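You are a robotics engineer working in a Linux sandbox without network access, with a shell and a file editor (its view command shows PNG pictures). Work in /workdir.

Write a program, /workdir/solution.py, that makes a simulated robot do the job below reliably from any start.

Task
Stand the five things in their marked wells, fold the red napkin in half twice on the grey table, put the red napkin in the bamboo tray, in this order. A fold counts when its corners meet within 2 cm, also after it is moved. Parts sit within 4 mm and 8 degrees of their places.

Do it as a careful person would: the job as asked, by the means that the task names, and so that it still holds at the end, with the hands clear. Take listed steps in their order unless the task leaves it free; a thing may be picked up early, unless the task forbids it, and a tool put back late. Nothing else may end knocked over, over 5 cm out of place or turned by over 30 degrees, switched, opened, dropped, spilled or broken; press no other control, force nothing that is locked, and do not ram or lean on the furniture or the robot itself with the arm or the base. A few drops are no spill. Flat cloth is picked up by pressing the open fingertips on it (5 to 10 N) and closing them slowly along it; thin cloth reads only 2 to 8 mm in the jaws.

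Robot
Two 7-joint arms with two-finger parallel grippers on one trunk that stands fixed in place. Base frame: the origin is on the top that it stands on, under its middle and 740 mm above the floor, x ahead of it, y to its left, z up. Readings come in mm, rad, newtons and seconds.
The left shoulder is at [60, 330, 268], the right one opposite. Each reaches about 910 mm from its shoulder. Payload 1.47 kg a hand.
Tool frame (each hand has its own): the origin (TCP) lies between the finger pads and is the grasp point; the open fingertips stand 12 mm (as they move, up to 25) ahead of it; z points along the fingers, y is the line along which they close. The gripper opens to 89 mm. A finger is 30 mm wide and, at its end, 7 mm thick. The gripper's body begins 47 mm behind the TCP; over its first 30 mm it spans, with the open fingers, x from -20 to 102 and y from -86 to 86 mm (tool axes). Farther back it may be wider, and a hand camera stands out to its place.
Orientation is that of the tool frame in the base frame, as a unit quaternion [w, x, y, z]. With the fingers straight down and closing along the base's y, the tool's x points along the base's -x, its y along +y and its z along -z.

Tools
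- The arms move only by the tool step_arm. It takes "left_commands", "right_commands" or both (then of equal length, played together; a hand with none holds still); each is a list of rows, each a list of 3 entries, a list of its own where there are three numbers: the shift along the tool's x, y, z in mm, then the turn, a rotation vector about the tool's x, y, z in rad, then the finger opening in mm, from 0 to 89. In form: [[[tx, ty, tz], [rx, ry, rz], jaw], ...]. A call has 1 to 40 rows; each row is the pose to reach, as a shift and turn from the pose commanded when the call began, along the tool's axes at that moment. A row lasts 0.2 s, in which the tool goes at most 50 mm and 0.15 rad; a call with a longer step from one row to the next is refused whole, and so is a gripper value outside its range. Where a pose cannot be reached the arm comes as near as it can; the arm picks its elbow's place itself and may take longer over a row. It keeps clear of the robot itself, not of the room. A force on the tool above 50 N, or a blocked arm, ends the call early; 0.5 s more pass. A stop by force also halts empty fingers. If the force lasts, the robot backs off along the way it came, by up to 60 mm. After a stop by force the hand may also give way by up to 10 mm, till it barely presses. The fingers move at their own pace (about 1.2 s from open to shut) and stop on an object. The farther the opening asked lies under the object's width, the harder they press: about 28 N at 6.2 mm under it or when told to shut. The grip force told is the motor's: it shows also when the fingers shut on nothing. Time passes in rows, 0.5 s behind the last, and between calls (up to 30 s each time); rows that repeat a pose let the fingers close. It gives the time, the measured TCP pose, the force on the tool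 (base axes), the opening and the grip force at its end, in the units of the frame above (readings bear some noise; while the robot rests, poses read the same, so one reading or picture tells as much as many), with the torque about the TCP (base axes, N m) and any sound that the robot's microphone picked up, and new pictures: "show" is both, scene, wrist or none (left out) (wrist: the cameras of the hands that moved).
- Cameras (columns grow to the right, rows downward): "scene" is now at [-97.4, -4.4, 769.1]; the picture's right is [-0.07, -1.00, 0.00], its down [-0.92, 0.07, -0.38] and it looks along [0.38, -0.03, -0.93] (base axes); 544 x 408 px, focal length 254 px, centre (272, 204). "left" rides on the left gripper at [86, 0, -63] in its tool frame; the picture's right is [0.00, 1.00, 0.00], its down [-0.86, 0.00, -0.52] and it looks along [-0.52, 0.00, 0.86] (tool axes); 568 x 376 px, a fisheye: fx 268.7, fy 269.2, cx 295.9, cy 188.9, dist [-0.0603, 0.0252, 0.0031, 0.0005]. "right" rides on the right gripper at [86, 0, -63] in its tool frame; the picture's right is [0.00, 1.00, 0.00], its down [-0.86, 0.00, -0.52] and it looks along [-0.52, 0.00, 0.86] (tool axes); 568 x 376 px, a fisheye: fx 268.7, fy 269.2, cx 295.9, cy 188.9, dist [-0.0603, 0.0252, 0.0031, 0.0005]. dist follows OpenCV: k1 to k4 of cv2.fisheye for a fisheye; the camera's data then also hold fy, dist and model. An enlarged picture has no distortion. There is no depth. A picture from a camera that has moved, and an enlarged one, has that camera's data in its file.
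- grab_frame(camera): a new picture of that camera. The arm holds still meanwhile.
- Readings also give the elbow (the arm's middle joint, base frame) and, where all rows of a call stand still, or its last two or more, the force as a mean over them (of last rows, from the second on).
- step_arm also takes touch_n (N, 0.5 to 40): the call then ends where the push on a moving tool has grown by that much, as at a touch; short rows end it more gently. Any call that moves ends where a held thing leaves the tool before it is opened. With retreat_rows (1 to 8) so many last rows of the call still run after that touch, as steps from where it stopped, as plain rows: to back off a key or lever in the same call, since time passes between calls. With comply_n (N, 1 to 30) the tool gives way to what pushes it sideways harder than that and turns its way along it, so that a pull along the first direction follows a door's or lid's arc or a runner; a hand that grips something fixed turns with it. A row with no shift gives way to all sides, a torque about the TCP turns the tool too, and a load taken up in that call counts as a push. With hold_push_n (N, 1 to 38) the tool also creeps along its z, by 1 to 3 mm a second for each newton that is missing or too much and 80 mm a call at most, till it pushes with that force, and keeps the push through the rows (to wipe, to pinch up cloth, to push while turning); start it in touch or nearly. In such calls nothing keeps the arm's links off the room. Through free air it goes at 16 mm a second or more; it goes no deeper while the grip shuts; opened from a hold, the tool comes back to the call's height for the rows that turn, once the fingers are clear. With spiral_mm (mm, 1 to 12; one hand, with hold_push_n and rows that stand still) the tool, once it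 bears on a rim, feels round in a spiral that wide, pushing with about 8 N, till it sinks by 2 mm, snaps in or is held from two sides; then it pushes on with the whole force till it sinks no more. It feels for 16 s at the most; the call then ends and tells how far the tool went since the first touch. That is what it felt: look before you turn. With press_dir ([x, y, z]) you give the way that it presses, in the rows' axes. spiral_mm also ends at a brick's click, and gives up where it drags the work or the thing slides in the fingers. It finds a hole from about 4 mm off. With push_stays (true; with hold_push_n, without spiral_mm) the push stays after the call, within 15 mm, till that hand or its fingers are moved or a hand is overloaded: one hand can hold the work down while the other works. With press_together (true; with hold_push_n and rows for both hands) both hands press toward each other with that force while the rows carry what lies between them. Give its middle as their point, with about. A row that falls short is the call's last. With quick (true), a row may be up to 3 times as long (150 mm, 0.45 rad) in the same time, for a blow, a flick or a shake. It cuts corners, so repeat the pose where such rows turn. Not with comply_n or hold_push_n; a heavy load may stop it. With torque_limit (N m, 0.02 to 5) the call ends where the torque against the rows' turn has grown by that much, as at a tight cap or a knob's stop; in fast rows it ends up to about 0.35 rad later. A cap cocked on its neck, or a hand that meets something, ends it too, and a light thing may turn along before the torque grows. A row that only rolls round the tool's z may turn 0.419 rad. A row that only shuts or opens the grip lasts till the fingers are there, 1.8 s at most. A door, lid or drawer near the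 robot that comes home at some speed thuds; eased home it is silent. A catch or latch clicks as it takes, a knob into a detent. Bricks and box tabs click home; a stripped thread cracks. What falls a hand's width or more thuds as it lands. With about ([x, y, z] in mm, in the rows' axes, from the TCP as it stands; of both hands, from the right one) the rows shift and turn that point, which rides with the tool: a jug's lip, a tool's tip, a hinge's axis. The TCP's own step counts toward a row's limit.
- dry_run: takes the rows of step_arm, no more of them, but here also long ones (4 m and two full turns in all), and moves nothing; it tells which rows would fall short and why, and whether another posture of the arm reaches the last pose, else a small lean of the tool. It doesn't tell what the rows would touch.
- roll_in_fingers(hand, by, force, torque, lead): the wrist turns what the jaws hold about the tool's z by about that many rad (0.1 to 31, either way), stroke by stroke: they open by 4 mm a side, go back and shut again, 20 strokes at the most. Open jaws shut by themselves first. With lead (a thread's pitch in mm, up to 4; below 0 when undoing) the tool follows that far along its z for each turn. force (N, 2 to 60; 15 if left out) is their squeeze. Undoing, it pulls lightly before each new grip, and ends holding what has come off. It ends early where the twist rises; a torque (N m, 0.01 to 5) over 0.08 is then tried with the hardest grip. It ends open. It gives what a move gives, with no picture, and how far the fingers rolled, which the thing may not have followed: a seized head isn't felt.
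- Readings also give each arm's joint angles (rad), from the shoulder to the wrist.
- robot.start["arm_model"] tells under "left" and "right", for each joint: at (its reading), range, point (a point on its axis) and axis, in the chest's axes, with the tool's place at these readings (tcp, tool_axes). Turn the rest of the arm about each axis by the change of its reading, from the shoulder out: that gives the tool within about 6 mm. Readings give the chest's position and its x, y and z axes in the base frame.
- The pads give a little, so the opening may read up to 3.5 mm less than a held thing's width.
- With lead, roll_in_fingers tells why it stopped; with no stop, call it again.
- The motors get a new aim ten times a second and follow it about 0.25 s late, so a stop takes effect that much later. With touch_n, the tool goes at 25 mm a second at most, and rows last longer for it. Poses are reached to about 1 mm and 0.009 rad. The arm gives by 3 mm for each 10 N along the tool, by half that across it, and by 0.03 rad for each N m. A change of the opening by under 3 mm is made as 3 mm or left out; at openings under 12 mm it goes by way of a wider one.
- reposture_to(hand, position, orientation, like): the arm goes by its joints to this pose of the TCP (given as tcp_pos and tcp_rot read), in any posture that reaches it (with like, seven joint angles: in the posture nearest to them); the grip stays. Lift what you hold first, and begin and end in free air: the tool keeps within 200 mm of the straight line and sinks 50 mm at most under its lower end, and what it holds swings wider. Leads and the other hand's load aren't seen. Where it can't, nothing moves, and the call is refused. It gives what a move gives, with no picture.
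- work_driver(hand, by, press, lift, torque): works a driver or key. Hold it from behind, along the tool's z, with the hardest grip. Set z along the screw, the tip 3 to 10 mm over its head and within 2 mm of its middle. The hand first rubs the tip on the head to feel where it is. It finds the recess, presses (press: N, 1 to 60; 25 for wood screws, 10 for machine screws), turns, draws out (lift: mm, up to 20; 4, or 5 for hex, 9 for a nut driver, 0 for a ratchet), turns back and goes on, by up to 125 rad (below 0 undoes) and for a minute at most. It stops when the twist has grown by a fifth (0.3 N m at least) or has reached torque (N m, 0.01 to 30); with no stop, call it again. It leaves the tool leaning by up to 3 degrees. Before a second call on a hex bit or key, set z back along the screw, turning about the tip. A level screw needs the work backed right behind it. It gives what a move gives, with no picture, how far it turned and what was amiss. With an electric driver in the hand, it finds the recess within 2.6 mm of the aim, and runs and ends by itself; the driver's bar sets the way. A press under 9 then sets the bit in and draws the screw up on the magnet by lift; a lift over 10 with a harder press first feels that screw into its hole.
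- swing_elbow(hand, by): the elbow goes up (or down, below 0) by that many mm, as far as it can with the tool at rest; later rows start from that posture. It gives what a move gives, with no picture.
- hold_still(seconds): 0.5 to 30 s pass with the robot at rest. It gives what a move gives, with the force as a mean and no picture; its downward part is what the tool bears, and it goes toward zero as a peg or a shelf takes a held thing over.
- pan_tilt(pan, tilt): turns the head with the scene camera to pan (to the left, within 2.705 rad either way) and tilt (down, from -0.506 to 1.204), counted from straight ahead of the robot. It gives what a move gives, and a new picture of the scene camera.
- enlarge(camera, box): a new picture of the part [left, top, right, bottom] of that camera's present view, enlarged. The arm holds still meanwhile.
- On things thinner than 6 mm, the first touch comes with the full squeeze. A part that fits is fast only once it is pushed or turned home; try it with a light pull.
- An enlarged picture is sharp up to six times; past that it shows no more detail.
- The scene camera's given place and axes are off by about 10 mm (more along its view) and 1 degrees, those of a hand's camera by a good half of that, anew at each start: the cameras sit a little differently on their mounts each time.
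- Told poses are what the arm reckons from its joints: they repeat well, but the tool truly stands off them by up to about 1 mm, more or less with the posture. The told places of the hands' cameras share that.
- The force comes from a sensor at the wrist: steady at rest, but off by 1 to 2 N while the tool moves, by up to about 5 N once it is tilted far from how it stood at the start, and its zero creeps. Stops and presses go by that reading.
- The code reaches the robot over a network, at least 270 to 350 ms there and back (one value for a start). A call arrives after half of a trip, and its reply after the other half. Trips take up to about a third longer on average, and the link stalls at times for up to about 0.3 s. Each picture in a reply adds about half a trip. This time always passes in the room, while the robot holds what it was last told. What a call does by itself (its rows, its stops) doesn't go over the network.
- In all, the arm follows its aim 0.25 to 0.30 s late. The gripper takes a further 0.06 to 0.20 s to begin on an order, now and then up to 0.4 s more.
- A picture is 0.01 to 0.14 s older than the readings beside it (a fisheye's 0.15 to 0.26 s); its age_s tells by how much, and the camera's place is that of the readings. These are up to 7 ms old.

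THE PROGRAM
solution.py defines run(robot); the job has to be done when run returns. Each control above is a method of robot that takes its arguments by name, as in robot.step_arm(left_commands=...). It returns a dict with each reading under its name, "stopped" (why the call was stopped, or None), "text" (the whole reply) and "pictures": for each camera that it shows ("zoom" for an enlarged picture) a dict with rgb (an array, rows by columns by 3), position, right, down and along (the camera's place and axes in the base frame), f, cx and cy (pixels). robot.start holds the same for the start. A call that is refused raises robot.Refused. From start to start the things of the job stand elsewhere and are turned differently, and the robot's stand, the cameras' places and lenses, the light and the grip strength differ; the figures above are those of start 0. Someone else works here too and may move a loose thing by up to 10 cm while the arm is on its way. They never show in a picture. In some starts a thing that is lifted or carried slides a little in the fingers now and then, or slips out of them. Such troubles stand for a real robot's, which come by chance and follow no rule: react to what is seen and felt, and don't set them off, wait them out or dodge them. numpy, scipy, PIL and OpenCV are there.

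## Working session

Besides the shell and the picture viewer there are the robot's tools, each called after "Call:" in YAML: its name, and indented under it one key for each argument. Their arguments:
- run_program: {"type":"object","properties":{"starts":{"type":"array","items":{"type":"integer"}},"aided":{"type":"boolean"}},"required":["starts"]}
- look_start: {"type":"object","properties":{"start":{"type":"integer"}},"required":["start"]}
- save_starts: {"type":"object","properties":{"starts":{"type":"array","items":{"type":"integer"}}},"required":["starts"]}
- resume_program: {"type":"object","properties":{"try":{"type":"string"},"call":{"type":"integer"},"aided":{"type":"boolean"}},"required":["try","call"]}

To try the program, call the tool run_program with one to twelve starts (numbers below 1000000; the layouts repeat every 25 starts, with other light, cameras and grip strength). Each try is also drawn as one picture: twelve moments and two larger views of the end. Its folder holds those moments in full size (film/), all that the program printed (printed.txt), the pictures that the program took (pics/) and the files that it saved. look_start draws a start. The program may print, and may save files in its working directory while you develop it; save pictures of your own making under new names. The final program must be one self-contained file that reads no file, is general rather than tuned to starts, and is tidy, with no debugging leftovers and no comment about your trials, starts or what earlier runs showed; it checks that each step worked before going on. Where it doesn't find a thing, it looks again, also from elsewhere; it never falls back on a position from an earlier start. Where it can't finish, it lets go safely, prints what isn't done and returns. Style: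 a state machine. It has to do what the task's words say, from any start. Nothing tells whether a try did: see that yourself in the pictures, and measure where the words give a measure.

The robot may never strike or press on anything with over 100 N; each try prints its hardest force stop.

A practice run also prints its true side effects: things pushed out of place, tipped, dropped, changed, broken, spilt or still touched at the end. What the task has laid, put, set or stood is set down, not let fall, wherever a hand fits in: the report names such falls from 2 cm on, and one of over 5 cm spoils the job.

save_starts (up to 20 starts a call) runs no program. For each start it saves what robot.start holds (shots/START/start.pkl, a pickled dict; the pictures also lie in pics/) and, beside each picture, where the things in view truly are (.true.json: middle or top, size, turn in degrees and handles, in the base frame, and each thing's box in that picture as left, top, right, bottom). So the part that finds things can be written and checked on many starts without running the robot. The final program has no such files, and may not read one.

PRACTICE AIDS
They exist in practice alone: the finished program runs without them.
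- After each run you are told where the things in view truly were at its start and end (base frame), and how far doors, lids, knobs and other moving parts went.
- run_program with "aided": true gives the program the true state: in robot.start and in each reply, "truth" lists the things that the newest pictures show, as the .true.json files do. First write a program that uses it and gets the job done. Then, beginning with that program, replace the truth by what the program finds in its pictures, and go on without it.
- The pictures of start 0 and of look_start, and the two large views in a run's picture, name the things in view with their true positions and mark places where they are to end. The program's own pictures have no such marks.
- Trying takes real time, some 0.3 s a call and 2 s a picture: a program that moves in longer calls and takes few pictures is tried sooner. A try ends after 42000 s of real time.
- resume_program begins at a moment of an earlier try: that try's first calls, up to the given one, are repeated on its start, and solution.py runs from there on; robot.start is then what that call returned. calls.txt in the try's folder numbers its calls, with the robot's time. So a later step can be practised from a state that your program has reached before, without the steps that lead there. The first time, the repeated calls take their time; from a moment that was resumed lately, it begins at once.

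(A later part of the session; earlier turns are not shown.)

Call:
run_program:
  starts: [0,9,10,12,14,15,16,17,19,20,23,13]
  aided: true

```text
start 0: the program ran to its end; ended at 905 s after 399 calls; force stops 0; side effects: none; picture: runs/058_start0/film.png
truly, at the start (base frame, mm): salt shaker middle [89.0, -233.0, 32.0], turned -155.0 degrees; pepper shaker middle [356.0, -372.0, 32.0], turned -31.0 degrees; oil cruet middle [430.0, -299.0, 38.0], turned -31.0 degrees; toothpick case middle [225.0, -190.0, 36.0], turned 85.0 degrees; water cup middle [337.0, -213.0, 36.0], turned -119.0 degrees; red napkin middle [321.0, -45.0, 18.0], its own corners [[302.0, -93.0, 1.0], [224.0, -34.0, 17.0], [289.0, 75.0, 1.0], [430.0, -140.0, 3.0]], 32% lying open; grey table top [153.0, -15.0, 0.0], turned -90.0 degrees; taste tray top [341.0, 270.0, 5.0], turned 90.0 degrees; hand grip middle [285.0, -560.0, 6.0], turned 90.0 degrees; bamboo tray middle [301.0, 270.0, 10.0], turned 90.0 degrees; seed catcher middle [285.0, -655.0, 10.0], turned 90.0 degrees; cap nut middle [195.0, -555.0, 9.0], turned -90.0 degrees
truly, at the end (base frame, mm): salt shaker middle [189.0, 169.0, 37.0], turned 84.0 degrees; pepper shaker middle [188.0, 216.0, 37.0], turned 8.0 degrees; oil cruet middle [189.0, 263.0, 43.0], turned -28.0 degrees; toothpick case middle [188.0, 309.0, 41.0], turned 60.0 degrees; water cup middle [188.0, 359.0, 41.0], turned -111.0 degrees; red napkin middle [338.0, 249.0, 7.0], its own corners [[255.0, 326.0, 8.0], [258.0, 326.0, 10.0], [258.0, 325.0, 6.0], [255.0, 328.0, 7.0]], 27% lying open; grey table top [153.0, -15.0, 0.0], turned -90.0 degrees; taste tray top [340.0, 270.0, 5.0], turned 90.0 degrees; red mailer left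 inner wall middle [345.0, 624.0, 2.0], turned to 0.0 degrees (shut 90.0, open 0.0); red mailer left wall top middle [345.0, 657.0, 2.0], turned to 0.0 degrees (shut 90.0, open 0.0); red mailer left outer wall middle [345.0, 691.0, 2.0], turned to -0.0 degrees (shut 90.0, open 0.0); red mailer left front ear middle [426.0, 702.0, 2.0], turned to -0.0 degrees (shut 90.0, open 0.0); sea salt tin middle [301.0, 525.0, 9.0], turned 176.0 degrees; red mailer left back ear middle [263.0, 702.0, 2.0], turned to 0.0 degrees (shut 90.0, open 0.0); red mailer middle [345.0, 810.0, 2.0], turned 90.0 degrees; red mailer front wall middle [427.0, 810.0, 2.0], turned to 0.0 degrees (shut 90.0, open 0.0)
truly, parts that move: red mailer left inner wall turns from 90 (shut) to 0 (open) degrees: 0 at the start, 0 to 0 on the way, 0 at the end; red mailer left front ear turns from 90 (shut) to 0 (open) degrees: -0 at the start, -0 to -0 on the way, -0 at the end; red mailer left lid wing turns from 90 (shut) to 0 (open) degrees: 0 at the start, 0 to 0 on the way, 0 at the end; red mailer back wall turns from 90 (shut) to 0 (open) degrees: -0 at the start, -0 to -0 on the way, -0 at the end; red mailer lid turns from 90 (shut) to 0 (open) degrees: -0 at the start, -0 to -0 on the way, -0 at the end; red mailer tuck flap turns from 90 (shut) to 0 (open) degrees: -0 at the start, -0 to -0 on the way, -0 at the end; red mailer left wall top turns from 90 (shut) to 0 (open) degrees: 0 at the start, 0 to 0 on the way, 0 at the end; red mailer left outer wall turns from 90 (shut) to 0 (open) degrees: -0 at the start, -0 to -0 on the way, -0 at the end

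start 9: the program ran to its end; ended at 913 s after 398 calls; force stops 0; side effects: none; picture: runs/058_start9/film.png
truly, at the start (base frame, mm): salt shaker middle [361.0, -404.0, 32.0], turned 144.0 degrees; pepper shaker middle [326.0, -347.0, 32.0], turned -86.0 degrees; oil cruet middle [206.0, -293.0, 38.0], turned 124.0 degrees; toothpick case middle [432.0, -283.0, 36.0], turned 7.0 degrees; water cup middle [387.0, -212.0, 36.0], turned 179.0 degrees; red napkin middle [278.0, -18.0, 17.0], its own corners [[245.0, -89.0, 5.0], [171.0, -16.0, 19.0], [210.0, 87.0, 1.0], [431.0, -29.0, 1.0]], 36% lying open; grey table top [153.0, -15.0, 0.0], turned -90.0 degrees; taste tray top [341.0, 270.0, 5.0], turned 90.0 degrees; hand grip middle [285.0, -560.0, 6.0], turned 90.0 degrees; seed catcher middle [285.0, -655.0, 10.0], turned 90.0 degrees; cap nut middle [195.0, -555.0, 9.0], turned -90.0 degrees
truly, at the end (base frame, mm): salt shaker middle [188.0, 169.0, 37.0], turned -171.0 degrees; pepper shaker middle [187.0, 216.0, 37.0], turned -91.0 degrees; oil cruet middle [187.0, 263.0, 43.0], turned 142.0 degrees; toothpick case middle [187.0, 308.0, 41.0], turned 32.0 degrees; water cup middle [187.0, 359.0, 41.0], turned -169.0 degrees; red napkin middle [344.0, 249.0, 9.0], its own corners [[263.0, 323.0, 13.0], [264.0, 322.0, 6.0], [261.0, 324.0, 6.0], [269.0, 303.0, 8.0]], 26% lying open; grey table top [153.0, -15.0, 0.0], turned -90.0 degrees; taste tray top [340.0, 270.0, 5.0], turned 90.0 degrees; red mailer left inner wall middle [345.0, 624.0, 2.0], turned to 0.0 degrees (shut 90.0, open 0.0); red mailer left wall top middle [345.0, 657.0, 2.0], turned to 0.0 degrees (shut 90.0, open 0.0); red mailer left outer wall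 middle [345.0, 691.0, 2.0], turned to -0.0 degrees (shut 90.0, open 0.0); red mailer left front ear middle [426.0, 702.0, 2.0], turned to -0.0 degrees (shut 90.0, open 0.0); sea salt tin middle [301.0, 525.0, 9.0], turned 176.0 degrees; red mailer left back ear middle [263.0, 702.0, 2.0], turned to 0.0 degrees (shut 90.0, open 0.0); red mailer middle [345.0, 810.0, 2.0], turned 90.0 degrees; red mailer front wall middle [427.0, 810.0, 2.0], turned to 0.0 degrees (shut 90.0, open 0.0)
truly, parts that move: red mailer left wall top turns from 90 (shut) to 0 (open) degrees: 0 at the start, 0 to 0 on the way, 0 at the end; red mailer left inner wall turns from 90 (shut) to 0 (open) degrees: 0 at the start, 0 to 0 on the way, 0 at the end; red mailer left outer wall turns from 90 (shut) to 0 (open) degrees: -0 at the start, -0 to -0 on the way, -0 at the end; red mailer left front ear turns from 90 (shut) to 0 (open) degrees: -0 at the start, -0 to -0 on the way, -0 at the end; red mailer front wall turns from 90 (shut) to 0 (open) degrees: 0 at the start, 0 to 0 on the way, 0 at the end; red mailer left lid wing turns from 90 (shut) to 0 (open) degrees: 0 at the start, 0 to 0 on the way, 0 at the end; red mailer left back ear turns from 90 (shut) to 0 (open) degrees: 0 at the start, 0 to 0 on the way, 0 at the end; red mailer lid turns from 90 (shut) to 0 (open) degrees: -0 at the start, -0 to -0 on the way, -0 at the end

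start 10: the program ran to its end; ended at 719 s after 325 calls; force stops 0; side effects: none; picture: runs/058_start10/film.png
truly, at the start (base frame, mm): salt shaker middle [304.0, -366.0, 32.0], turned -12.0 degrees; pepper shaker middle [410.0, -281.0, 32.0], turned -41.0 degrees; oil cruet middle [424.0, -378.0, 38.0], turned 56.0 degrees; toothpick case middle [142.0, -229.0, 36.0], turned -60.0 degrees; water cup middle [306.0, -287.0, 36.0], turned 63.0 degrees; red napkin middle [272.0, -54.0, 18.0], its own corners [[254.0, -73.0, 1.0], [199.0, -15.0, 1.0], [258.0, 69.0, 1.0], [338.0, -150.0, 1.0]], 31% lying open; grey table top [154.0, -15.0, 0.0], turned -90.0 degrees; taste tray top [340.0, 270.0, 5.0], turned 90.0 degrees; hand grip middle [286.0, -560.0, 6.0], turned 90.0 degrees; seed catcher middle [285.0, -655.0, 10.0], turned 90.0 degrees; cap nut middle [196.0, -555.0, 9.0], turned -90.0 degrees; bamboo tray middle [300.0, 270.0, 10.0], turned 90.0 degrees; juice cup middle [286.0, -745.0, 20.0], turned 90.0 degrees; crossbar middle [206.0, -685.0, 9.0], turned 90.0 degrees
truly, at the end (base frame, mm): salt shaker middle [188.0, 216.0, 37.0], turned 27.0 degrees; pepper shaker middle [188.0, 171.0, 37.0], turned -18.0 degrees; oil cruet middle [188.0, 265.0, 43.0], turned 94.0 degrees; toothpick case middle [187.0, 310.0, 41.0], turned -96.0 degrees; water cup middle [187.0, 360.0, 41.0], turned 84.0 degrees; red napkin middle [332.0, -51.0, 11.0], its own corners [[326.0, -237.0, 5.0], [395.0, -90.0, 1.0], [230.0, 58.0, 1.0], [300.0, -64.0, 20.0]], 34% lying open; grey table top [154.0, -15.0, 0.0], turned -90.0 degrees; taste tray top [340.0, 270.0, 5.0], turned 90.0 degrees; red mailer left wall top middle [344.0, 657.0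, 2.0], turned to 0.0 degrees (shut 90.0, open 0.0); red mailer left inner wall middle [344.0, 624.0, 2.0], turned to 0.0 degrees (shut 90.0, open 0.0); red mailer left outer wall middle [344.0, 691.0, 2.0], turned to -0.0 degrees (shut 90.0, open 0.0); red mailer left front ear middle [426.0, 702.0, 2.0], turned to -0.0 degrees (shut 90.0, open 0.0); sea salt tin middle [301.0, 525.0, 9.0], turned 176.0 degrees; red mailer left back ear middle [263.0, 702.0, 2.0], turned to 0.0 degrees (shut 90.0, open 0.0); red mailer middle [344.0, 810.0, 2.0], turned 90.0 degrees; red mailer front wall middle [427.0, 810.0, 2.0], turned to 0.0 degrees (shut 90.0, open 0.0)
truly, parts that move: red mailer left wall top turns from 90 (shut) to 0 (open) degrees: 0 at the start, 0 to 0 on the way, 0 at the end; red mailer left inner wall turns from 90 (shut) to 0 (open) degrees: 0 at the start, 0 to 0 on the way, 0 at the end; red mailer left outer wall turns from 90 (shut) to 0 (open) degrees: -0 at the start, -0 to -0 on the way, -0 at the end; red mailer left front ear turns from 90 (shut) to 0 (open) degrees: -0 at the start, -0 to -0 on the way, -0 at the end; red mailer front wall turns from 90 (shut) to 0 (open) degrees: 0 at the start, 0 to 0 on the way, 0 at the end; red mailer left lid wing turns from 90 (shut) to 0 (open) degrees: 0 at the start, 0 to 0 on the way, 0 at the end; red mailer back wall turns from 90 (shut) to 0 (open) degrees: -0 at the start, -0 to -0 on the way, -0 at the end; red mailer left back ear turns from 90 (shut) to 0 (open) degrees: 0 at the start, 0 to 0 on the way, 0 at the end

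start 12: the program ran to its end; ended at 361 s after 197 calls; force stops 0; side effects: none; picture: runs/058_start12/film.png
truly, at the start (base frame, mm): salt shaker middle [178.0, -387.0, 32.0], turned 91.0 degrees; pepper shaker middle [429.0, -420.0, 32.0], turned 105.0 degrees; oil cruet middle [419.0, -341.0, 38.0], turned 148.0 degrees; toothpick case middle [453.0, -173.0, 36.0], turned 109.0 degrees; water cup middle [236.0, -294.0, 36.0], turned -24.0 degrees; red napkin middle [295.0, -65.0, 15.0], its own corners [[273.0, -86.0, 1.0], [205.0, -13.0, 8.0], [288.0, 46.0, 1.0], [377.0, -157.0, 1.0]], 30% lying open; grey table top [154.0, -15.0, 0.0], turned -90.0 degrees; taste tray top [340.0, 270.0, 5.0], turned 90.0 degrees; hand grip middle [286.0, -560.0, 6.0], turned 90.0 degrees; cap nut middle [196.0, -555.0, 9.0], turned -90.0 degrees; seed catcher middle [285.0, -655.0, 10.0], turned 90.0 degrees
truly, at the end (base frame, mm): salt shaker middle [178.0, -387.0, 32.0], turned 91.0 degrees; pepper shaker middle [429.0, -420.0, 32.0], turned 105.0 degrees; oil cruet middle [378.0, -289.0, 17.0], turned -144.0 degrees; toothpick case middle [187.0, 309.0, 41.0], turned 108.0 degrees; water cup middle [187.0, 359.0, 41.0], turned -5.0 degrees; red napkin middle [295.0, -65.0, 15.0], its own corners [[273.0, -86.0, 1.0], [205.0, -13.0, 8.0], [288.0, 46.0, 1.0], [377.0, -157.0, 1.0]], 30% lying open; grey table top [154.0, -15.0, 0.0], turned -90.0 degrees; taste tray top [340.0, 270.0, 5.0], turned 90.0 degrees; red mailer left inner wall middle [344.0, 624.0, 2.0], turned to 0.0 degrees (shut 90.0, open 0.0); red mailer left wall top middle [344.0, 657.0, 2.0], turned to 0.0 degrees (shut 90.0, open 0.0); red mailer left outer wall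 middle [344.0, 691.0, 2.0], turned to -0.0 degrees (shut 90.0, open 0.0); red mailer left front ear middle [426.0, 702.0, 2.0], turned to -0.0 degrees (shut 90.0, open 0.0); sea salt tin middle [301.0, 525.0, 9.0], turned 176.0 degrees; red mailer middle [344.0, 810.0, 2.0], turned 90.0 degrees; red mailer front wall middle [427.0, 810.0, 2.0], turned to 0.0 degrees (shut 90.0, open 0.0); hand grip middle [286.0, -560.0, 6.0], turned 90.0 degrees
truly, parts that move: red mailer left inner wall turns from 90 (shut) to 0 (open) degrees: 0 at the start, 0 to 0 on the way, 0 at the end; red mailer left wall top turns from 90 (shut) to 0 (open) degrees: 0 at the start, 0 to 0 on the way, 0 at the end; red mailer left outer wall turns from 90 (shut) to 0 (open) degrees: -0 at the start, -0 to -0 on the way, -0 at the end; red mailer left front ear turns from 90 (shut) to 0 (open) degrees: -0 at the start, -0 to -0 on the way, -0 at the end; red mailer front wall turns from 90 (shut) to 0 (open) degrees: 0 at the start, 0 to 0 on the way, 0 at the end; red mailer left lid wing turns from 90 (shut) to 0 (open) degrees: 0 at the start, 0 to 0 on the way, 0 at the end; red mailer back wall turns from 90 (shut) to 0 (open) degrees: -0 at the start, -0 to -0 on the way, -0 at the end; red mailer left back ear turns from 90 (shut) to 0 (open) degrees: 0 at the start, 0 to 0 on the way, 0 at the end

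start 14: the program ran to its end; ended at 753 s after 340 calls; force stops 0; side effects: none; picture: runs/058_start14/film.png
truly, at the start (base frame, mm): salt shaker middle [227.0, -360.0, 32.0], turned -15.0 degrees; pepper shaker middle [329.0, -342.0, 32.0], turned -91.0 degrees; oil cruet middle [410.0, -435.0, 38.0], turned 173.0 degrees; toothpick case middle [338.0, -393.0, 36.0], turned 178.0 degrees; water cup middle [231.0, -272.0, 36.0], turned -147.0 degrees; red napkin middle [250.0, -139.0, 19.0], its own corners [[218.0, -178.0, 1.0], [135.0, -112.0, 23.0], [194.0, -50.0, 1.0], [373.0, -195.0, 1.0]], 32% lying open; grey table top [153.0, -65.0, 0.0], turned -90.0 degrees; taste tray top [341.0, 220.0, 5.0], turned 90.0 degrees; hand grip middle [285.0, -610.0, 6.0], turned 90.0 degrees; cap nut middle [195.0, -605.0, 9.0], turned -90.0 degrees; seed catcher middle [285.0, -705.0, 10.0], turned 90.0 degrees; crossbar middle [205.0, -735.0, 9.0], turned 90.0 degrees; juice cup middle [285.0, -795.0, 20.0], turned 90.0 degrees; washer middle [85.0, -601.0, 17.0], turned 90.0 degrees; star nut middle [148.0, -725.0, 9.0], turned -90.0 degrees; press spindle middle [85.0, -700.0, 49.0], turned 90.0 degrees
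truly, at the end (base frame, mm): salt shaker middle [188.0, 120.0, 37.0], turned 28.0 degrees; pepper shaker middle [188.0, 166.0, 37.0], turned -56.0 degrees; oil cruet middle [188.0, 214.0, 43.0], turned -139.0 degrees; toothpick case middle [188.0, 259.0, 41.0], turned -138.0 degrees; water cup middle [187.0, 310.0, 41.0], turned -135.0 degrees; red napkin middle [307.0, -76.0, 8.0], its own corners [[473.0, -144.0, 1.0], [166.0, -239.0, 5.0], [221.0, 29.0, 7.0], [418.0, 8.0, 1.0]], 64% lying open; grey table top [153.0, -65.0, 0.0], turned -90.0 degrees; taste tray top [340.0, 220.0, 5.0], turned 90.0 degrees; red mailer left outer wall middle [345.0, 641.0, 2.0], turned to -0.0 degrees (shut 90.0, open 0.0); red mailer left wall top middle [345.0, 607.0, 2.0], turned to 0.0 degrees (shut 90.0, open 0.0); red mailer left front ear middle [426.0, 652.0, 2.0], turned to -0.0 degrees (shut 90.0, open 0.0); red mailer left inner wall middle [345.0, 574.0, 2.0], turned to 0.0 degrees (shut 90.0, open 0.0); red mailer left back ear middle [263.0, 652.0, 2.0], turned to 0.0 degrees (shut 90.0, open 0.0); red mailer middle [345.0, 760.0, 2.0], turned 90.0 degrees; red mailer front wall middle [427.0, 760.0, 2.0], turned to 0.0 degrees (shut 90.0, open 0.0); red mailer back wall middle [261.0, 760.0, 2.0], turned to -0.0 degrees (shut 90.0, open 0.0)
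truly, parts that move: red mailer left outer wall turns from 90 (shut) to 0 (open) degrees: -0 at the start, -0 to -0 on the way, -0 at the end; red mailer left wall top turns from 90 (shut) to 0 (open) degrees: 0 at the start, 0 to 0 on the way, 0 at the end; red mailer left front ear turns from 90 (shut) to 0 (open) degrees: -0 at the start, -0 to -0 on the way, -0 at the end; red mailer left inner wall turns from 90 (shut) to 0 (open) degrees: 0 at the start, 0 to 0 on the way, 0 at the end; red mailer left back ear turns from 90 (shut) to 0 (open) degrees: 0 at the start, 0 to 0 on the way, 0 at the end; red mailer front wall turns from 90 (shut) to 0 (open) degrees: 0 at the start, 0 to 0 on the way, 0 at the end; red mailer back wall turns from 90 (shut) to 0 (open) degrees: -0 at the start, -0 to -0 on the way, -0 at the end

start 15: the program ran to its end; ended at 715 s after 345 calls; force stops 0; side effects: pressed on the robot itself with the arm or base; picture: runs/058_start15/film.png
truly, at the start (base frame, mm): salt shaker middle [447.0, -479.0, 32.0], turned 35.0 degrees; pepper shaker middle [285.0, -352.0, 32.0], turned -36.0 degrees; oil cruet middle [382.0, -396.0, 38.0], turned -89.0 degrees; toothpick case middle [430.0, -337.0, 36.0], turned 3.0 degrees; water cup middle [150.0, -222.0, 36.0], turned -63.0 degrees; red napkin middle [281.0, -102.0, 20.0], its own corners [[247.0, -151.0, 1.0], [180.0, -69.0, 16.0], [289.0, 33.0, 1.0], [349.0, -169.0, 1.0]], 31% lying open; grey table top [153.0, -65.0, 0.0], turned -90.0 degrees; taste tray top [341.0, 220.0, 5.0], turned 90.0 degrees; hand grip middle [285.0, -610.0, 6.0], turned 90.0 degrees; cap nut middle [195.0, -605.0, 9.0], turned -90.0 degrees; seed catcher middle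 [285.0, -705.0, 10.0], turned 90.0 degrees; bamboo tray middle [301.0, 220.0, 10.0], turned 90.0 degrees; crossbar middle [205.0, -735.0, 9.0], turned 90.0 degrees; juice cup middle [285.0, -795.0, 20.0], turned 90.0 degrees; washer middle [85.0, -601.0, 17.0], turned 90.0 degrees; press spindle middle [85.0, -700.0, 49.0], turned 90.0 degrees
truly, at the end (base frame, mm): salt shaker middle [189.0, 120.0, 37.0], turned 87.0 degrees; pepper shaker middle [189.0, 165.0, 37.0], turned -4.0 degrees; oil cruet middle [188.0, 214.0, 43.0], turned -27.0 degrees; toothpick case middle [188.0, 260.0, 41.0], turned -14.0 degrees; water cup middle [188.0, 310.0, 41.0], turned -89.0 degrees; red napkin middle [331.0, -5.0, 13.0], its own corners [[267.0, -36.0, 8.0], [267.0, 73.0, 1.0], [424.0, -143.0, 11.0], [452.0, 21.0, 1.0]], 32% lying open; grey table top [153.0, -65.0, 0.0], turned -90.0 degrees; taste tray top [340.0, 220.0, 5.0], turned 90.0 degrees; red mailer left outer wall middle [345.0, 641.0, 2.0], turned to -0.0 degrees (shut 90.0, open 0.0); red mailer left wall top middle [345.0, 607.0, 2.0], turned to 0.0 degrees (shut 90.0, open 0.0); red mailer left front ear middle [426.0, 652.0, 2.0], turned to -0.0 degrees (shut 90.0, open 0.0); red mailer left inner wall middle [345.0, 574.0, 2.0], turned to 0.0 degrees (shut 90.0, open 0.0); red mailer left back ear middle [263.0, 652.0, 2.0], turned to 0.0 degrees (shut 90.0, open 0.0); red mailer middle [345.0, 760.0, 2.0], turned 90.0 degrees; red mailer front wall middle [427.0, 760.0, 2.0], turned to 0.0 degrees (shut 90.0, open 0.0); red mailer back wall middle [261.0, 760.0, 2.0], turned to -0.0 degrees (shut 90.0, open 0.0)
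truly, parts that move: red mailer left outer wall turns from 90 (shut) to 0 (open) degrees: -0 at the start, -0 to -0 on the way, -0 at the end; red mailer left wall top turns from 90 (shut) to 0 (open) degrees: 0 at the start, 0 to 0 on the way, 0 at the end; red mailer left front ear turns from 90 (shut) to 0 (open) degrees: -0 at the start, -0 to -0 on the way, -0 at the end; red mailer left inner wall turns from 90 (shut) to 0 (open) degrees: 0 at the start, 0 to 0 on the way, 0 at the end; red mailer front wall turns from 90 (shut) to 0 (open) degrees: 0 at the start, 0 to 0 on the way, 0 at the end; red mailer lid turns from 90 (shut) to 0 (open) degrees: -0 at the start, -0 to -0 on the way, -0 at the end; red mailer left back ear turns from 90 (shut) to 0 (open) degrees: 0 at the start, 0 to 0 on the way, 0 at the end; red mailer back wall turns from 90 (shut) to 0 (open) degrees: -0 at the start, -0 to -0 on the way, -0 at the end

start 16: the program ran to its end; ended at 840 s after 371 calls; force stops 0; side effects: none; picture: runs/058_start16/film.png
truly, at the start (base frame, mm): salt shaker middle [186.0, -168.0, 32.0], turned 30.0 degrees; pepper shaker middle [420.0, -394.0, 32.0], turned 86.0 degrees; oil cruet middle [346.0, -354.0, 38.0], turned 132.0 degrees; toothpick case middle [205.0, -378.0, 36.0], turned 76.0 degrees; water cup middle [375.0, -237.0, 36.0], turned 92.0 degrees; red napkin middle [321.0, -29.0, 20.0], its own corners [[302.0, -73.0, 1.0], [213.0, -13.0, 23.0], [289.0, 76.0, 1.0], [450.0, -89.0, 4.0]], 30% lying open; grey table top [153.0, -15.0, 0.0], turned -90.0 degrees; taste tray top [341.0, 270.0, 5.0], turned 90.0 degrees; hand grip middle [285.0, -560.0, 6.0], turned 90.0 degrees; seed catcher middle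 [285.0, -655.0, 10.0], turned 90.0 degrees; cap nut middle [195.0, -555.0, 9.0], turned -90.0 degrees; juice cup middle [285.0, -745.0, 20.0], turned 90.0 degrees; crossbar middle [205.0, -685.0, 9.0], turned 90.0 degrees; bamboo tray middle [301.0, 270.0, 10.0], turned 90.0 degrees; star nut middle [148.0, -675.0, 9.0], turned -90.0 degrees; press spindle middle [85.0, -650.0, 49.0], turned 90.0 degrees
truly, at the end (base frame, mm): salt shaker middle [188.0, 168.0, 37.0], turned 9.0 degrees; pepper shaker middle [187.0, 216.0, 37.0], turned 129.0 degrees; oil cruet middle [188.0, 263.0, 43.0], turned 177.0 degrees; toothpick case middle [187.0, 308.0, 41.0], turned 128.0 degrees; water cup middle [189.0, 358.0, 41.0], turned 107.0 degrees; red napkin middle [368.0, -5.0, 0.0], its own corners [[513.0, 68.0, -32.0], [512.0, 65.0, -30.0], [201.0, 76.0, 1.0], [210.0, 75.0, 14.0]], 47% lying open; grey table top [153.0, -15.0, 0.0], turned -90.0 degrees; taste tray top [340.0, 269.0, 5.0], turned 90.0 degrees; red mailer left inner wall middle [345.0, 624.0, 2.0], turned to 0.0 degrees (shut 90.0, open 0.0); red mailer left wall top middle [345.0, 657.0, 2.0], turned to 0.0 degrees (shut 90.0, open 0.0); red mailer left outer wall middle [345.0, 691.0, 2.0], turned to -0.0 degrees (shut 90.0, open 0.0); red mailer left front ear middle [426.0, 702.0, 2.0], turned to -0.0 degrees (shut 90.0, open 0.0); sea salt tin middle [301.0, 525.0, 9.0], turned 176.0 degrees; red mailer left back ear middle [263.0, 702.0, 2.0], turned to 0.0 degrees (shut 90.0, open 0.0); red mailer middle [345.0, 810.0, 2.0], turned 90.0 degrees; red mailer front wall middle [427.0, 810.0, 2.0], turned to 0.0 degrees (shut 90.0, open 0.0)
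truly, parts that move: red mailer left inner wall turns from 90 (shut) to 0 (open) degrees: 0 at the start, 0 to 0 on the way, 0 at the end; red mailer left wall top turns from 90 (shut) to 0 (open) degrees: 0 at the start, 0 to 0 on the way, 0 at the end; red mailer left outer wall turns from 90 (shut) to 0 (open) degrees: -0 at the start, -0 to -0 on the way, -0 at the end; red mailer left front ear turns from 90 (shut) to 0 (open) degrees: -0 at the start, -0 to -0 on the way, -0 at the end; red mailer left back ear turns from 90 (shut) to 0 (open) degrees: 0 at the start, 0 to 0 on the way, 0 at the end; red mailer front wall turns from 90 (shut) to 0 (open) degrees: 0 at the start, 0 to 0 on the way, 0 at the end

start 17: the program ran to its end; ended at 663 s after 314 calls; force stops 0; side effects: none; picture: runs/058_start17/film.png
truly, at the start (base frame, mm): salt shaker middle [430.0, -211.0, 32.0], turned 27.0 degrees; pepper shaker middle [216.0, -187.0, 32.0], turned 47.0 degrees; oil cruet middle [359.0, -304.0, 38.0], turned 61.0 degrees; toothpick case middle [475.0, -420.0, 36.0], turned -155.0 degrees; water cup middle [394.0, -393.0, 36.0], turned 111.0 degrees; red napkin middle [312.0, -84.0, 18.0], its own corners [[287.0, -110.0, 1.0], [208.0, -35.0, 29.0], [278.0, 32.0, 1.0], [426.0, -142.0, 1.0]], 32% lying open; grey table top [153.0, -15.0, 0.0], turned -90.0 degrees; taste tray top [340.0, 270.0, 5.0], turned 90.0 degrees; hand grip middle [286.0, -560.0, 6.0], turned 90.0 degrees; bamboo tray middle [300.0, 270.0, 10.0], turned 90.0 degrees; cap nut middle [195.0, -555.0, 9.0], turned -90.0 degrees; seed catcher middle [285.0, -655.0, 10.0], turned 90.0 degrees
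truly, at the end (base frame, mm): salt shaker middle [187.0, 170.0, 37.0], turned 40.0 degrees; pepper shaker middle [187.0, 216.0, 37.0], turned 36.0 degrees; oil cruet middle [187.0, 264.0, 43.0], turned 86.0 degrees; toothpick case middle [187.0, 308.0, 41.0], turned -113.0 degrees; water cup middle [187.0, 360.0, 41.0], turned 152.0 degrees; red napkin middle [328.0, -71.0, 1.0], its own corners [[160.0, 96.0, 1.0], [488.0, 98.0, 1.0], [490.0, -232.0, 1.0], [164.0, -226.0, 9.0]], 98% lying open; grey table top [153.0, -15.0, 0.0], turned -90.0 degrees; taste tray top [340.0, 270.0, 5.0], turned 90.0 degrees; red mailer left inner wall middle [344.0, 624.0, 2.0], turned to 0.0 degrees (shut 90.0, open 0.0); red mailer left wall top middle [344.0, 657.0, 2.0], turned to 0.0 degrees (shut 90.0, open 0.0); red mailer left outer wall middle [344.0, 691.0, 2.0], turned to -0.0 degrees (shut 90.0, open 0.0); red mailer left front ear middle [426.0, 702.0, 2.0], turned to -0.0 degrees (shut 90.0, open 0.0); sea salt tin middle [300.0, 525.0, 9.0], turned 176.0 degrees; red mailer left back ear middle [263.0, 702.0, 2.0], turned to 0.0 degrees (shut 90.0, open 0.0); red mailer middle [344.0, 810.0, 2.0], turned 90.0 degrees; red mailer front wall middle [427.0, 810.0, 2.0], turned to 0.0 degrees (shut 90.0, open 0.0)
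truly, parts that move: red mailer left wall top turns from 90 (shut) to 0 (open) degrees: 0 at the start, 0 to 0 on the way, 0 at the end; red mailer left inner wall turns from 90 (shut) to 0 (open) degrees: 0 at the start, 0 to 0 on the way, 0 at the end; red mailer left outer wall turns from 90 (shut) to 0 (open) degrees: -0 at the start, -0 to -0 on the way, -0 at the end; red mailer left front ear turns from 90 (shut) to 0 (open) degrees: -0 at the start, -0 to -0 on the way, -0 at the end; red mailer front wall turns from 90 (shut) to 0 (open) degrees: 0 at the start, 0 to 0 on the way, 0 at the end; red mailer left back ear turns from 90 (shut) to 0 (open) degrees: 0 at the start, 0 to 0 on the way, 0 at the end; red mailer right front ear turns from 90 (shut) to 0 (open) degrees: -0 at the start, -0 to -0 on the way, -0 at the end

start 19: the program ran to its end; ended at 777 s after 363 calls; force stops 0; side effects: none; picture: runs/058_start19/film.png
truly, at the start (base frame, mm): salt shaker middle [344.0, -375.0, 32.0], turned -40.0 degrees; pepper shaker middle [434.0, -275.0, 32.0], turned -85.0 degrees; oil cruet middle [188.0, -210.0, 38.0], turned -135.0 degrees; toothpick case middle [404.0, -338.0, 36.0], turned 104.0 degrees; water cup middle [234.0, -396.0, 36.0], turned -122.0 degrees; red napkin middle [267.0, -50.0, 20.0], its own corners [[243.0, -77.0, 1.0], [164.0, -22.0, 23.0], [229.0, 43.0, 1.0], [378.0, -119.0, 1.0]], 31% lying open; grey table top [153.0, -15.0, 0.0], turned -90.0 degrees; taste tray top [341.0, 270.0, 5.0], turned 90.0 degrees; hand grip middle [285.0, -560.0, 6.0], turned 90.0 degrees; seed catcher middle [285.0, -655.0, 10.0], turned 90.0 degrees; cap nut middle [195.0, -555.0, 9.0], turned -90.0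 degrees; bamboo tray middle [301.0, 270.0, 10.0], turned 90.0 degrees; juice cup middle [285.0, -745.0, 20.0], turned 90.0 degrees
truly, at the end (base frame, mm): salt shaker middle [187.0, 168.0, 37.0], turned -1.0 degrees; pepper shaker middle [185.0, 214.0, 37.0], turned -63.0 degrees; oil cruet middle [185.0, 262.0, 43.0], turned -148.0 degrees; toothpick case middle [185.0, 306.0, 41.0], turned 105.0 degrees; water cup middle [185.0, 358.0, 41.0], turned -67.0 degrees; red napkin middle [274.0, -10.0, 4.0], its own corners [[192.0, 67.0, 1.0], [196.0, 71.0, 5.0], [194.0, 72.0, 10.0], [215.0, 73.0, 6.0]], 26% lying open; grey table top [153.0, -15.0, 0.0], turned -90.0 degrees; taste tray top [338.0, 269.0, 5.0], turned 90.0 degrees; red mailer left inner wall middle [345.0, 624.0, 2.0], turned to 0.0 degrees (shut 90.0, open 0.0); red mailer left wall top middle [345.0, 657.0, 2.0], turned to 0.0 degrees (shut 90.0, open 0.0); red mailer left outer wall middle [345.0, 691.0, 2.0], turned to -0.0 degrees (shut 90.0, open 0.0); red mailer left front ear middle [426.0, 702.0, 2.0], turned to -0.0 degrees (shut 90.0, open 0.0); sea salt tin middle [301.0, 525.0, 9.0], turned 176.0 degrees; red mailer left back ear middle [263.0, 702.0, 2.0], turned to 0.0 degrees (shut 90.0, open 0.0); red mailer middle [345.0, 810.0, 2.0], turned 90.0 degrees; red mailer front wall middle [427.0, 810.0, 2.0], turned to 0.0 degrees (shut 90.0, open 0.0)
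truly, parts that move: red mailer left inner wall turns from 90 (shut) to 0 (open) degrees: 0 at the start, 0 to 0 on the way, 0 at the end; red mailer left lid wing turns from 90 (shut) to 0 (open) degrees: 0 at the start, 0 to 0 on the way, 0 at the end; red mailer back wall turns from 90 (shut) to 0 (open) degrees: -0 at the start, -0 to -0 on the way, -0 at the end; red mailer lid turns from 90 (shut) to 0 (open) degrees: -0 at the start, -0 to -0 on the way, -0 at the end; red mailer right outer wall turns from 90 (shut) to 0 (open) degrees: -0 at the start, -0 to -0 on the way, -0 at the end; red mailer left wall top turns from 90 (shut) to 0 (open) degrees: 0 at the start, 0 to 0 on the way, 0 at the end; red mailer left outer wall turns from 90 (shut) to 0 (open) degrees: -0 at the start, -0 to -0 on the way, -0 at the end; red mailer left front ear turns from 90 (shut) to 0 (open) degrees: -0 at the start, -0 to -0 on the way, -0 at the end

start 20: the program ran to its end; ended at 725 s after 330 calls; force stops 0; side effects: none; picture: runs/058_start20/film.png
truly, at the start (base frame, mm): salt shaker middle [306.0, -185.0, 32.0], turned 112.0 degrees; pepper shaker middle [398.0, -426.0, 32.0], turned -72.0 degrees; oil cruet middle [379.0, -371.0, 38.0], turned 89.0 degrees; toothpick case middle [196.0, -367.0, 36.0], turned 56.0 degrees; water cup middle [298.0, -290.0, 36.0], turned 143.0 degrees; red napkin middle [281.0, -30.0, 17.0], its own corners [[264.0, -87.0, 1.0], [178.0, -21.0, 21.0], [260.0, 77.0, 1.0], [402.0, -99.0, 3.0]], 30% lying open; grey table top [153.0, -15.0, 0.0], turned -90.0 degrees; taste tray top [340.0, 270.0, 5.0], turned 90.0 degrees; spacer tube middle [85.0, -705.0, 53.0], turned 90.0 degrees; press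 spindle middle [85.0, -650.0, 49.0], turned 90.0 degrees; crossbar middle [205.0, -685.0, 9.0], turned 90.0 degrees; spacer tube middle [85.0, -755.0, 53.0], turned 90.0 degrees; juice cup middle [285.0, -745.0, 20.0], turned 90.0 degrees; seed catcher middle [285.0, -655.0, 10.0], turned 90.0 degrees; star nut middle [148.0, -675.0, 9.0], turned -90.0 degrees; star nut middle [148.0, -750.0, 9.0], turned -90.0 degrees
truly, at the end (base frame, mm): salt shaker middle [189.0, 168.0, 37.0], turned 112.0 degrees; pepper shaker middle [188.0, 214.0, 37.0], turned -25.0 degrees; oil cruet middle [188.0, 262.0, 43.0], turned 104.0 degrees; toothpick case middle [188.0, 307.0, 41.0], turned 104.0 degrees; water cup middle [188.0, 358.0, 41.0], turned 165.0 degrees; red napkin middle [330.0, -38.0, 8.0], its own corners [[257.0, -60.0, 7.0], [352.0, -188.0, 2.0], [209.0, -111.0, 1.0], [305.0, 97.0, 14.0]], 40% lying open; grey table top [153.0, -15.0, 0.0], turned -90.0 degrees; taste tray top [340.0, 269.0, 5.0], turned 90.0 degrees; red mailer left inner wall middle [344.0, 624.0, 2.0], turned to 0.0 degrees (shut 90.0, open 0.0); red mailer left wall top middle [344.0, 657.0, 2.0], turned to 0.0 degrees (shut 90.0, open 0.0); red mailer left outer wall middle [344.0, 691.0, 2.0], turned to -0.0 degrees (shut 90.0, open 0.0); red mailer left front ear middle [426.0, 702.0, 2.0], turned to -0.0 degrees (shut 90.0, open 0.0); sea salt tin middle [300.0, 525.0, 9.0], turned 176.0 degrees; red mailer left back ear middle [263.0, 702.0, 2.0], turned to 0.0 degrees (shut 90.0, open 0.0); red mailer middle [344.0, 810.0, 2.0], turned 90.0 degrees; red mailer front wall middle [427.0, 810.0, 2.0], turned to 0.0 degrees (shut 90.0, open 0.0)
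truly, parts that move: red mailer left wall top turns from 90 (shut) to 0 (open) degrees: 0 at the start, 0 to 0 on the way, 0 at the end; red mailer left inner wall turns from 90 (shut) to 0 (open) degrees: 0 at the start, 0 to 0 on the way, 0 at the end; red mailer left outer wall turns from 90 (shut) to 0 (open) degrees: -0 at the start, -0 to -0 on the way, -0 at the end; red mailer left front ear turns from 90 (shut) to 0 (open) degrees: -0 at the start, -0 to -0 on the way, -0 at the end; red mailer front wall turns from 90 (shut) to 0 (open) degrees: 0 at the start, 0 to 0 on the way, 0 at the end; red mailer left back ear turns from 90 (shut) to 0 (open) degrees: 0 at the start, 0 to 0 on the way, 0 at the end; red mailer right front ear turns from 90 (shut) to 0 (open) degrees: -0 at the start, -0 to -0 on the way, -0 at the end; red mailer left lid wing turns from 90 (shut) to 0 (open) degrees: 0 at the start, 0 to 0 on the way, 0 at the end

start 23: the program ran to its end; ended at 641 s after 316 calls; force stops 0; side effects: none; picture: runs/058_start23/film.png
truly, at the start (base frame, mm): salt shaker middle [388.0, -197.0, 32.0], turned -1.0 degrees; pepper shaker middle [444.0, -192.0, 32.0], turned -49.0 degrees; oil cruet middle [370.0, -269.0, 38.0], turned 144.0 degrees; toothpick case middle [215.0, -290.0, 36.0], turned -39.0 degrees; water cup middle [330.0, -355.0, 36.0], turned 57.0 degrees; red napkin middle [315.0, -28.0, 17.0], its own corners [[278.0, -77.0, 9.0], [198.0, -43.0, 15.0], [246.0, 83.0, 1.0], [485.0, -54.0, 1.0]], 38% lying open; grey table top [154.0, 35.0, 0.0], turned -90.0 degrees; taste tray top [341.0, 320.0, 5.0], turned 90.0 degrees; hand grip middle [285.0, -510.0, 6.0], turned 90.0 degrees; bamboo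 tray middle [301.0, 320.0, 10.0], turned 90.0 degrees; cap nut middle [195.0, -505.0, 9.0], turned -90.0 degrees; seed catcher middle [285.0, -605.0, 10.0], turned 90.0 degrees; crossbar middle [205.0, -635.0, 9.0], turned 90.0 degrees
truly, at the end (base frame, mm): salt shaker middle [188.0, 218.0, 37.0], turned 8.0 degrees; pepper shaker middle [187.0, 264.0, 37.0], turned -86.0 degrees; oil cruet middle [187.0, 313.0, 43.0], turned 164.0 degrees; toothpick case middle [188.0, 357.0, 41.0], turned -21.0 degrees; water cup middle [186.0, 408.0, 41.0], turned 94.0 degrees; red napkin middle [309.0, -47.0, 1.0], its own corners [[446.0, 144.0, 5.0], [498.0, -188.0, 1.0], [165.0, -235.0, 1.0], [156.0, 84.0, 5.0]], 97% lying open; grey table top [154.0, 35.0, 0.0], turned -90.0 degrees; taste tray top [340.0, 319.0, 5.0], turned 90.0 degrees; red mailer left inner wall middle [345.0, 674.0, 2.0], turned to 0.0 degrees (shut 90.0, open 0.0); sea salt tin middle [301.0, 575.0, 9.0], turned 176.0 degrees; red mailer left wall top middle [345.0, 707.0, 2.0], turned to 0.0 degrees (shut 90.0, open 0.0); red mailer left outer wall middle [345.0, 741.0, 2.0], turned to -0.0 degrees (shut 90.0, open 0.0); red mailer left front ear middle [426.0, 752.0, 2.0], turned to -0.0 degrees (shut 90.0, open 0.0); red mailer left back ear middle [263.0, 752.0, 2.0], turned to 0.0 degrees (shut 90.0, open 0.0); red mailer left lid wing middle [180.0, 761.0, 2.0], turned to 0.0 degrees (shut 90.0, open 0.0); red mailer middle [345.0, 860.0, 2.0], turned 90.0 degrees
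truly, parts that move: red mailer left inner wall turns from 90 (shut) to 0 (open) degrees: 0 at the start, 0 to 0 on the way, 0 at the end; red mailer left wall top turns from 90 (shut) to 0 (open) degrees: 0 at the start, 0 to 0 on the way, 0 at the end; red mailer left outer wall turns from 90 (shut) to 0 (open) degrees: -0 at the start, -0 to -0 on the way, -0 at the end; red mailer left front ear turns from 90 (shut) to 0 (open) degrees: -0 at the start, -0 to -0 on the way, -0 at the end; red mailer front wall turns from 90 (shut) to 0 (open) degrees: 0 at the start, 0 to 0 on the way, 0 at the end; red mailer left back ear turns from 90 (shut) to 0 (open) degrees: 0 at the start, 0 to 0 on the way, 0 at the end; red mailer left lid wing turns from 90 (shut) to 0 (open) degrees: 0 at the start, 0 to 0 on the way, 0 at the end; red mailer lid turns from 90 (shut) to 0 (open) degrees: -0 at the start, -0 to -0 on the way, -0 at the end

start 13: the program ran to its end; ended at 963 s after 429 calls; force stops 0; side effects: none; picture: runs/058_start13/film.png
truly, at the start (base frame, mm): salt shaker middle [341.0, -261.0, 32.0], turned -125.0 degrees; pepper shaker middle [218.0, -204.0, 32.0], turned -9.0 degrees; oil cruet middle [374.0, -450.0, 38.0], turned 9.0 degrees; toothpick case middle [188.0, -428.0, 36.0], turned 8.0 degrees; water cup middle [416.0, -346.0, 36.0], turned 105.0 degrees; red napkin middle [249.0, -69.0, 17.0], its own corners [[226.0, -95.0, 1.0], [147.0, -51.0, 20.0], [232.0, 50.0, 1.0], [335.0, -126.0, 1.0]], 31% lying open; grey table top [154.0, -15.0, 0.0], turned -90.0 degrees; taste tray top [340.0, 270.0, 5.0], turned 90.0 degrees; hand grip middle [286.0, -560.0, 6.0], turned 90.0 degrees; seed catcher middle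 [285.0, -655.0, 10.0], turned 90.0 degrees; cap nut middle [196.0, -555.0, 9.0], turned -90.0 degrees; bamboo tray middle [300.0, 270.0, 10.0], turned 90.0 degrees; juice cup middle [286.0, -745.0, 20.0], turned 90.0 degrees; crossbar middle [206.0, -685.0, 9.0], turned 90.0 degrees
truly, at the end (base frame, mm): salt shaker middle [187.0, 170.0, 37.0], turned -109.0 degrees; pepper shaker middle [187.0, 216.0, 37.0], turned -17.0 degrees; oil cruet middle [186.0, 264.0, 43.0], turned 62.0 degrees; toothpick case middle [187.0, 309.0, 41.0], turned 78.0 degrees; water cup middle [187.0, 360.0, 41.0], turned 138.0 degrees; red napkin middle [331.0, 238.0, 14.0], its own corners [[257.0, 322.0, 6.0], [254.0, 306.0, 6.0], [272.0, 247.0, 6.0], [252.0, 246.0, 6.0]], 26% lying open; grey table top [154.0, -15.0, 0.0], turned -90.0 degrees; taste tray top [339.0, 270.0, 5.0], turned 90.0 degrees; red mailer left inner wall middle [344.0, 624.0, 2.0], turned to 0.0 degrees (shut 90.0, open 0.0); red mailer left wall top middle [344.0, 657.0, 2.0], turned to 0.0 degrees (shut 90.0, open 0.0); red mailer left outer wall middle [344.0, 691.0, 2.0], turned to -0.0 degrees (shut 90.0, open 0.0); red mailer left front ear middle [426.0, 702.0, 2.0], turned to -0.0 degrees (shut 90.0, open 0.0); sea salt tin middle [301.0, 525.0, 9.0], turned 176.0 degrees; red mailer left back ear middle [263.0, 702.0, 2.0], turned to 0.0 degrees (shut 90.0, open 0.0); red mailer middle [344.0, 810.0, 2.0], turned 90.0 degrees; red mailer front wall middle [427.0, 810.0, 2.0], turned to 0.0 degrees (shut 90.0, open 0.0)
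truly, parts that move: red mailer left wall top turns from 90 (shut) to 0 (open) degrees: 0 at the start, 0 to 0 on the way, 0 at the end; red mailer left inner wall turns from 90 (shut) to 0 (open) degrees: 0 at the start, 0 to 0 on the way, 0 at the end; red mailer left outer wall turns from 90 (shut) to 0 (open) degrees: -0 at the start, -0 to -0 on the way, -0 at the end; red mailer left front ear turns from 90 (shut) to 0 (open) degrees: -0 at the start, -0 to -0 on the way, -0 at the end; red mailer left back ear turns from 90 (shut) to 0 (open) degrees: 0 at the start, 0 to 0 on the way, 0 at the end; red mailer front wall turns from 90 (shut) to 0 (open) degrees: 0 at the start, 0 to 0 on the way, 0 at the end
```

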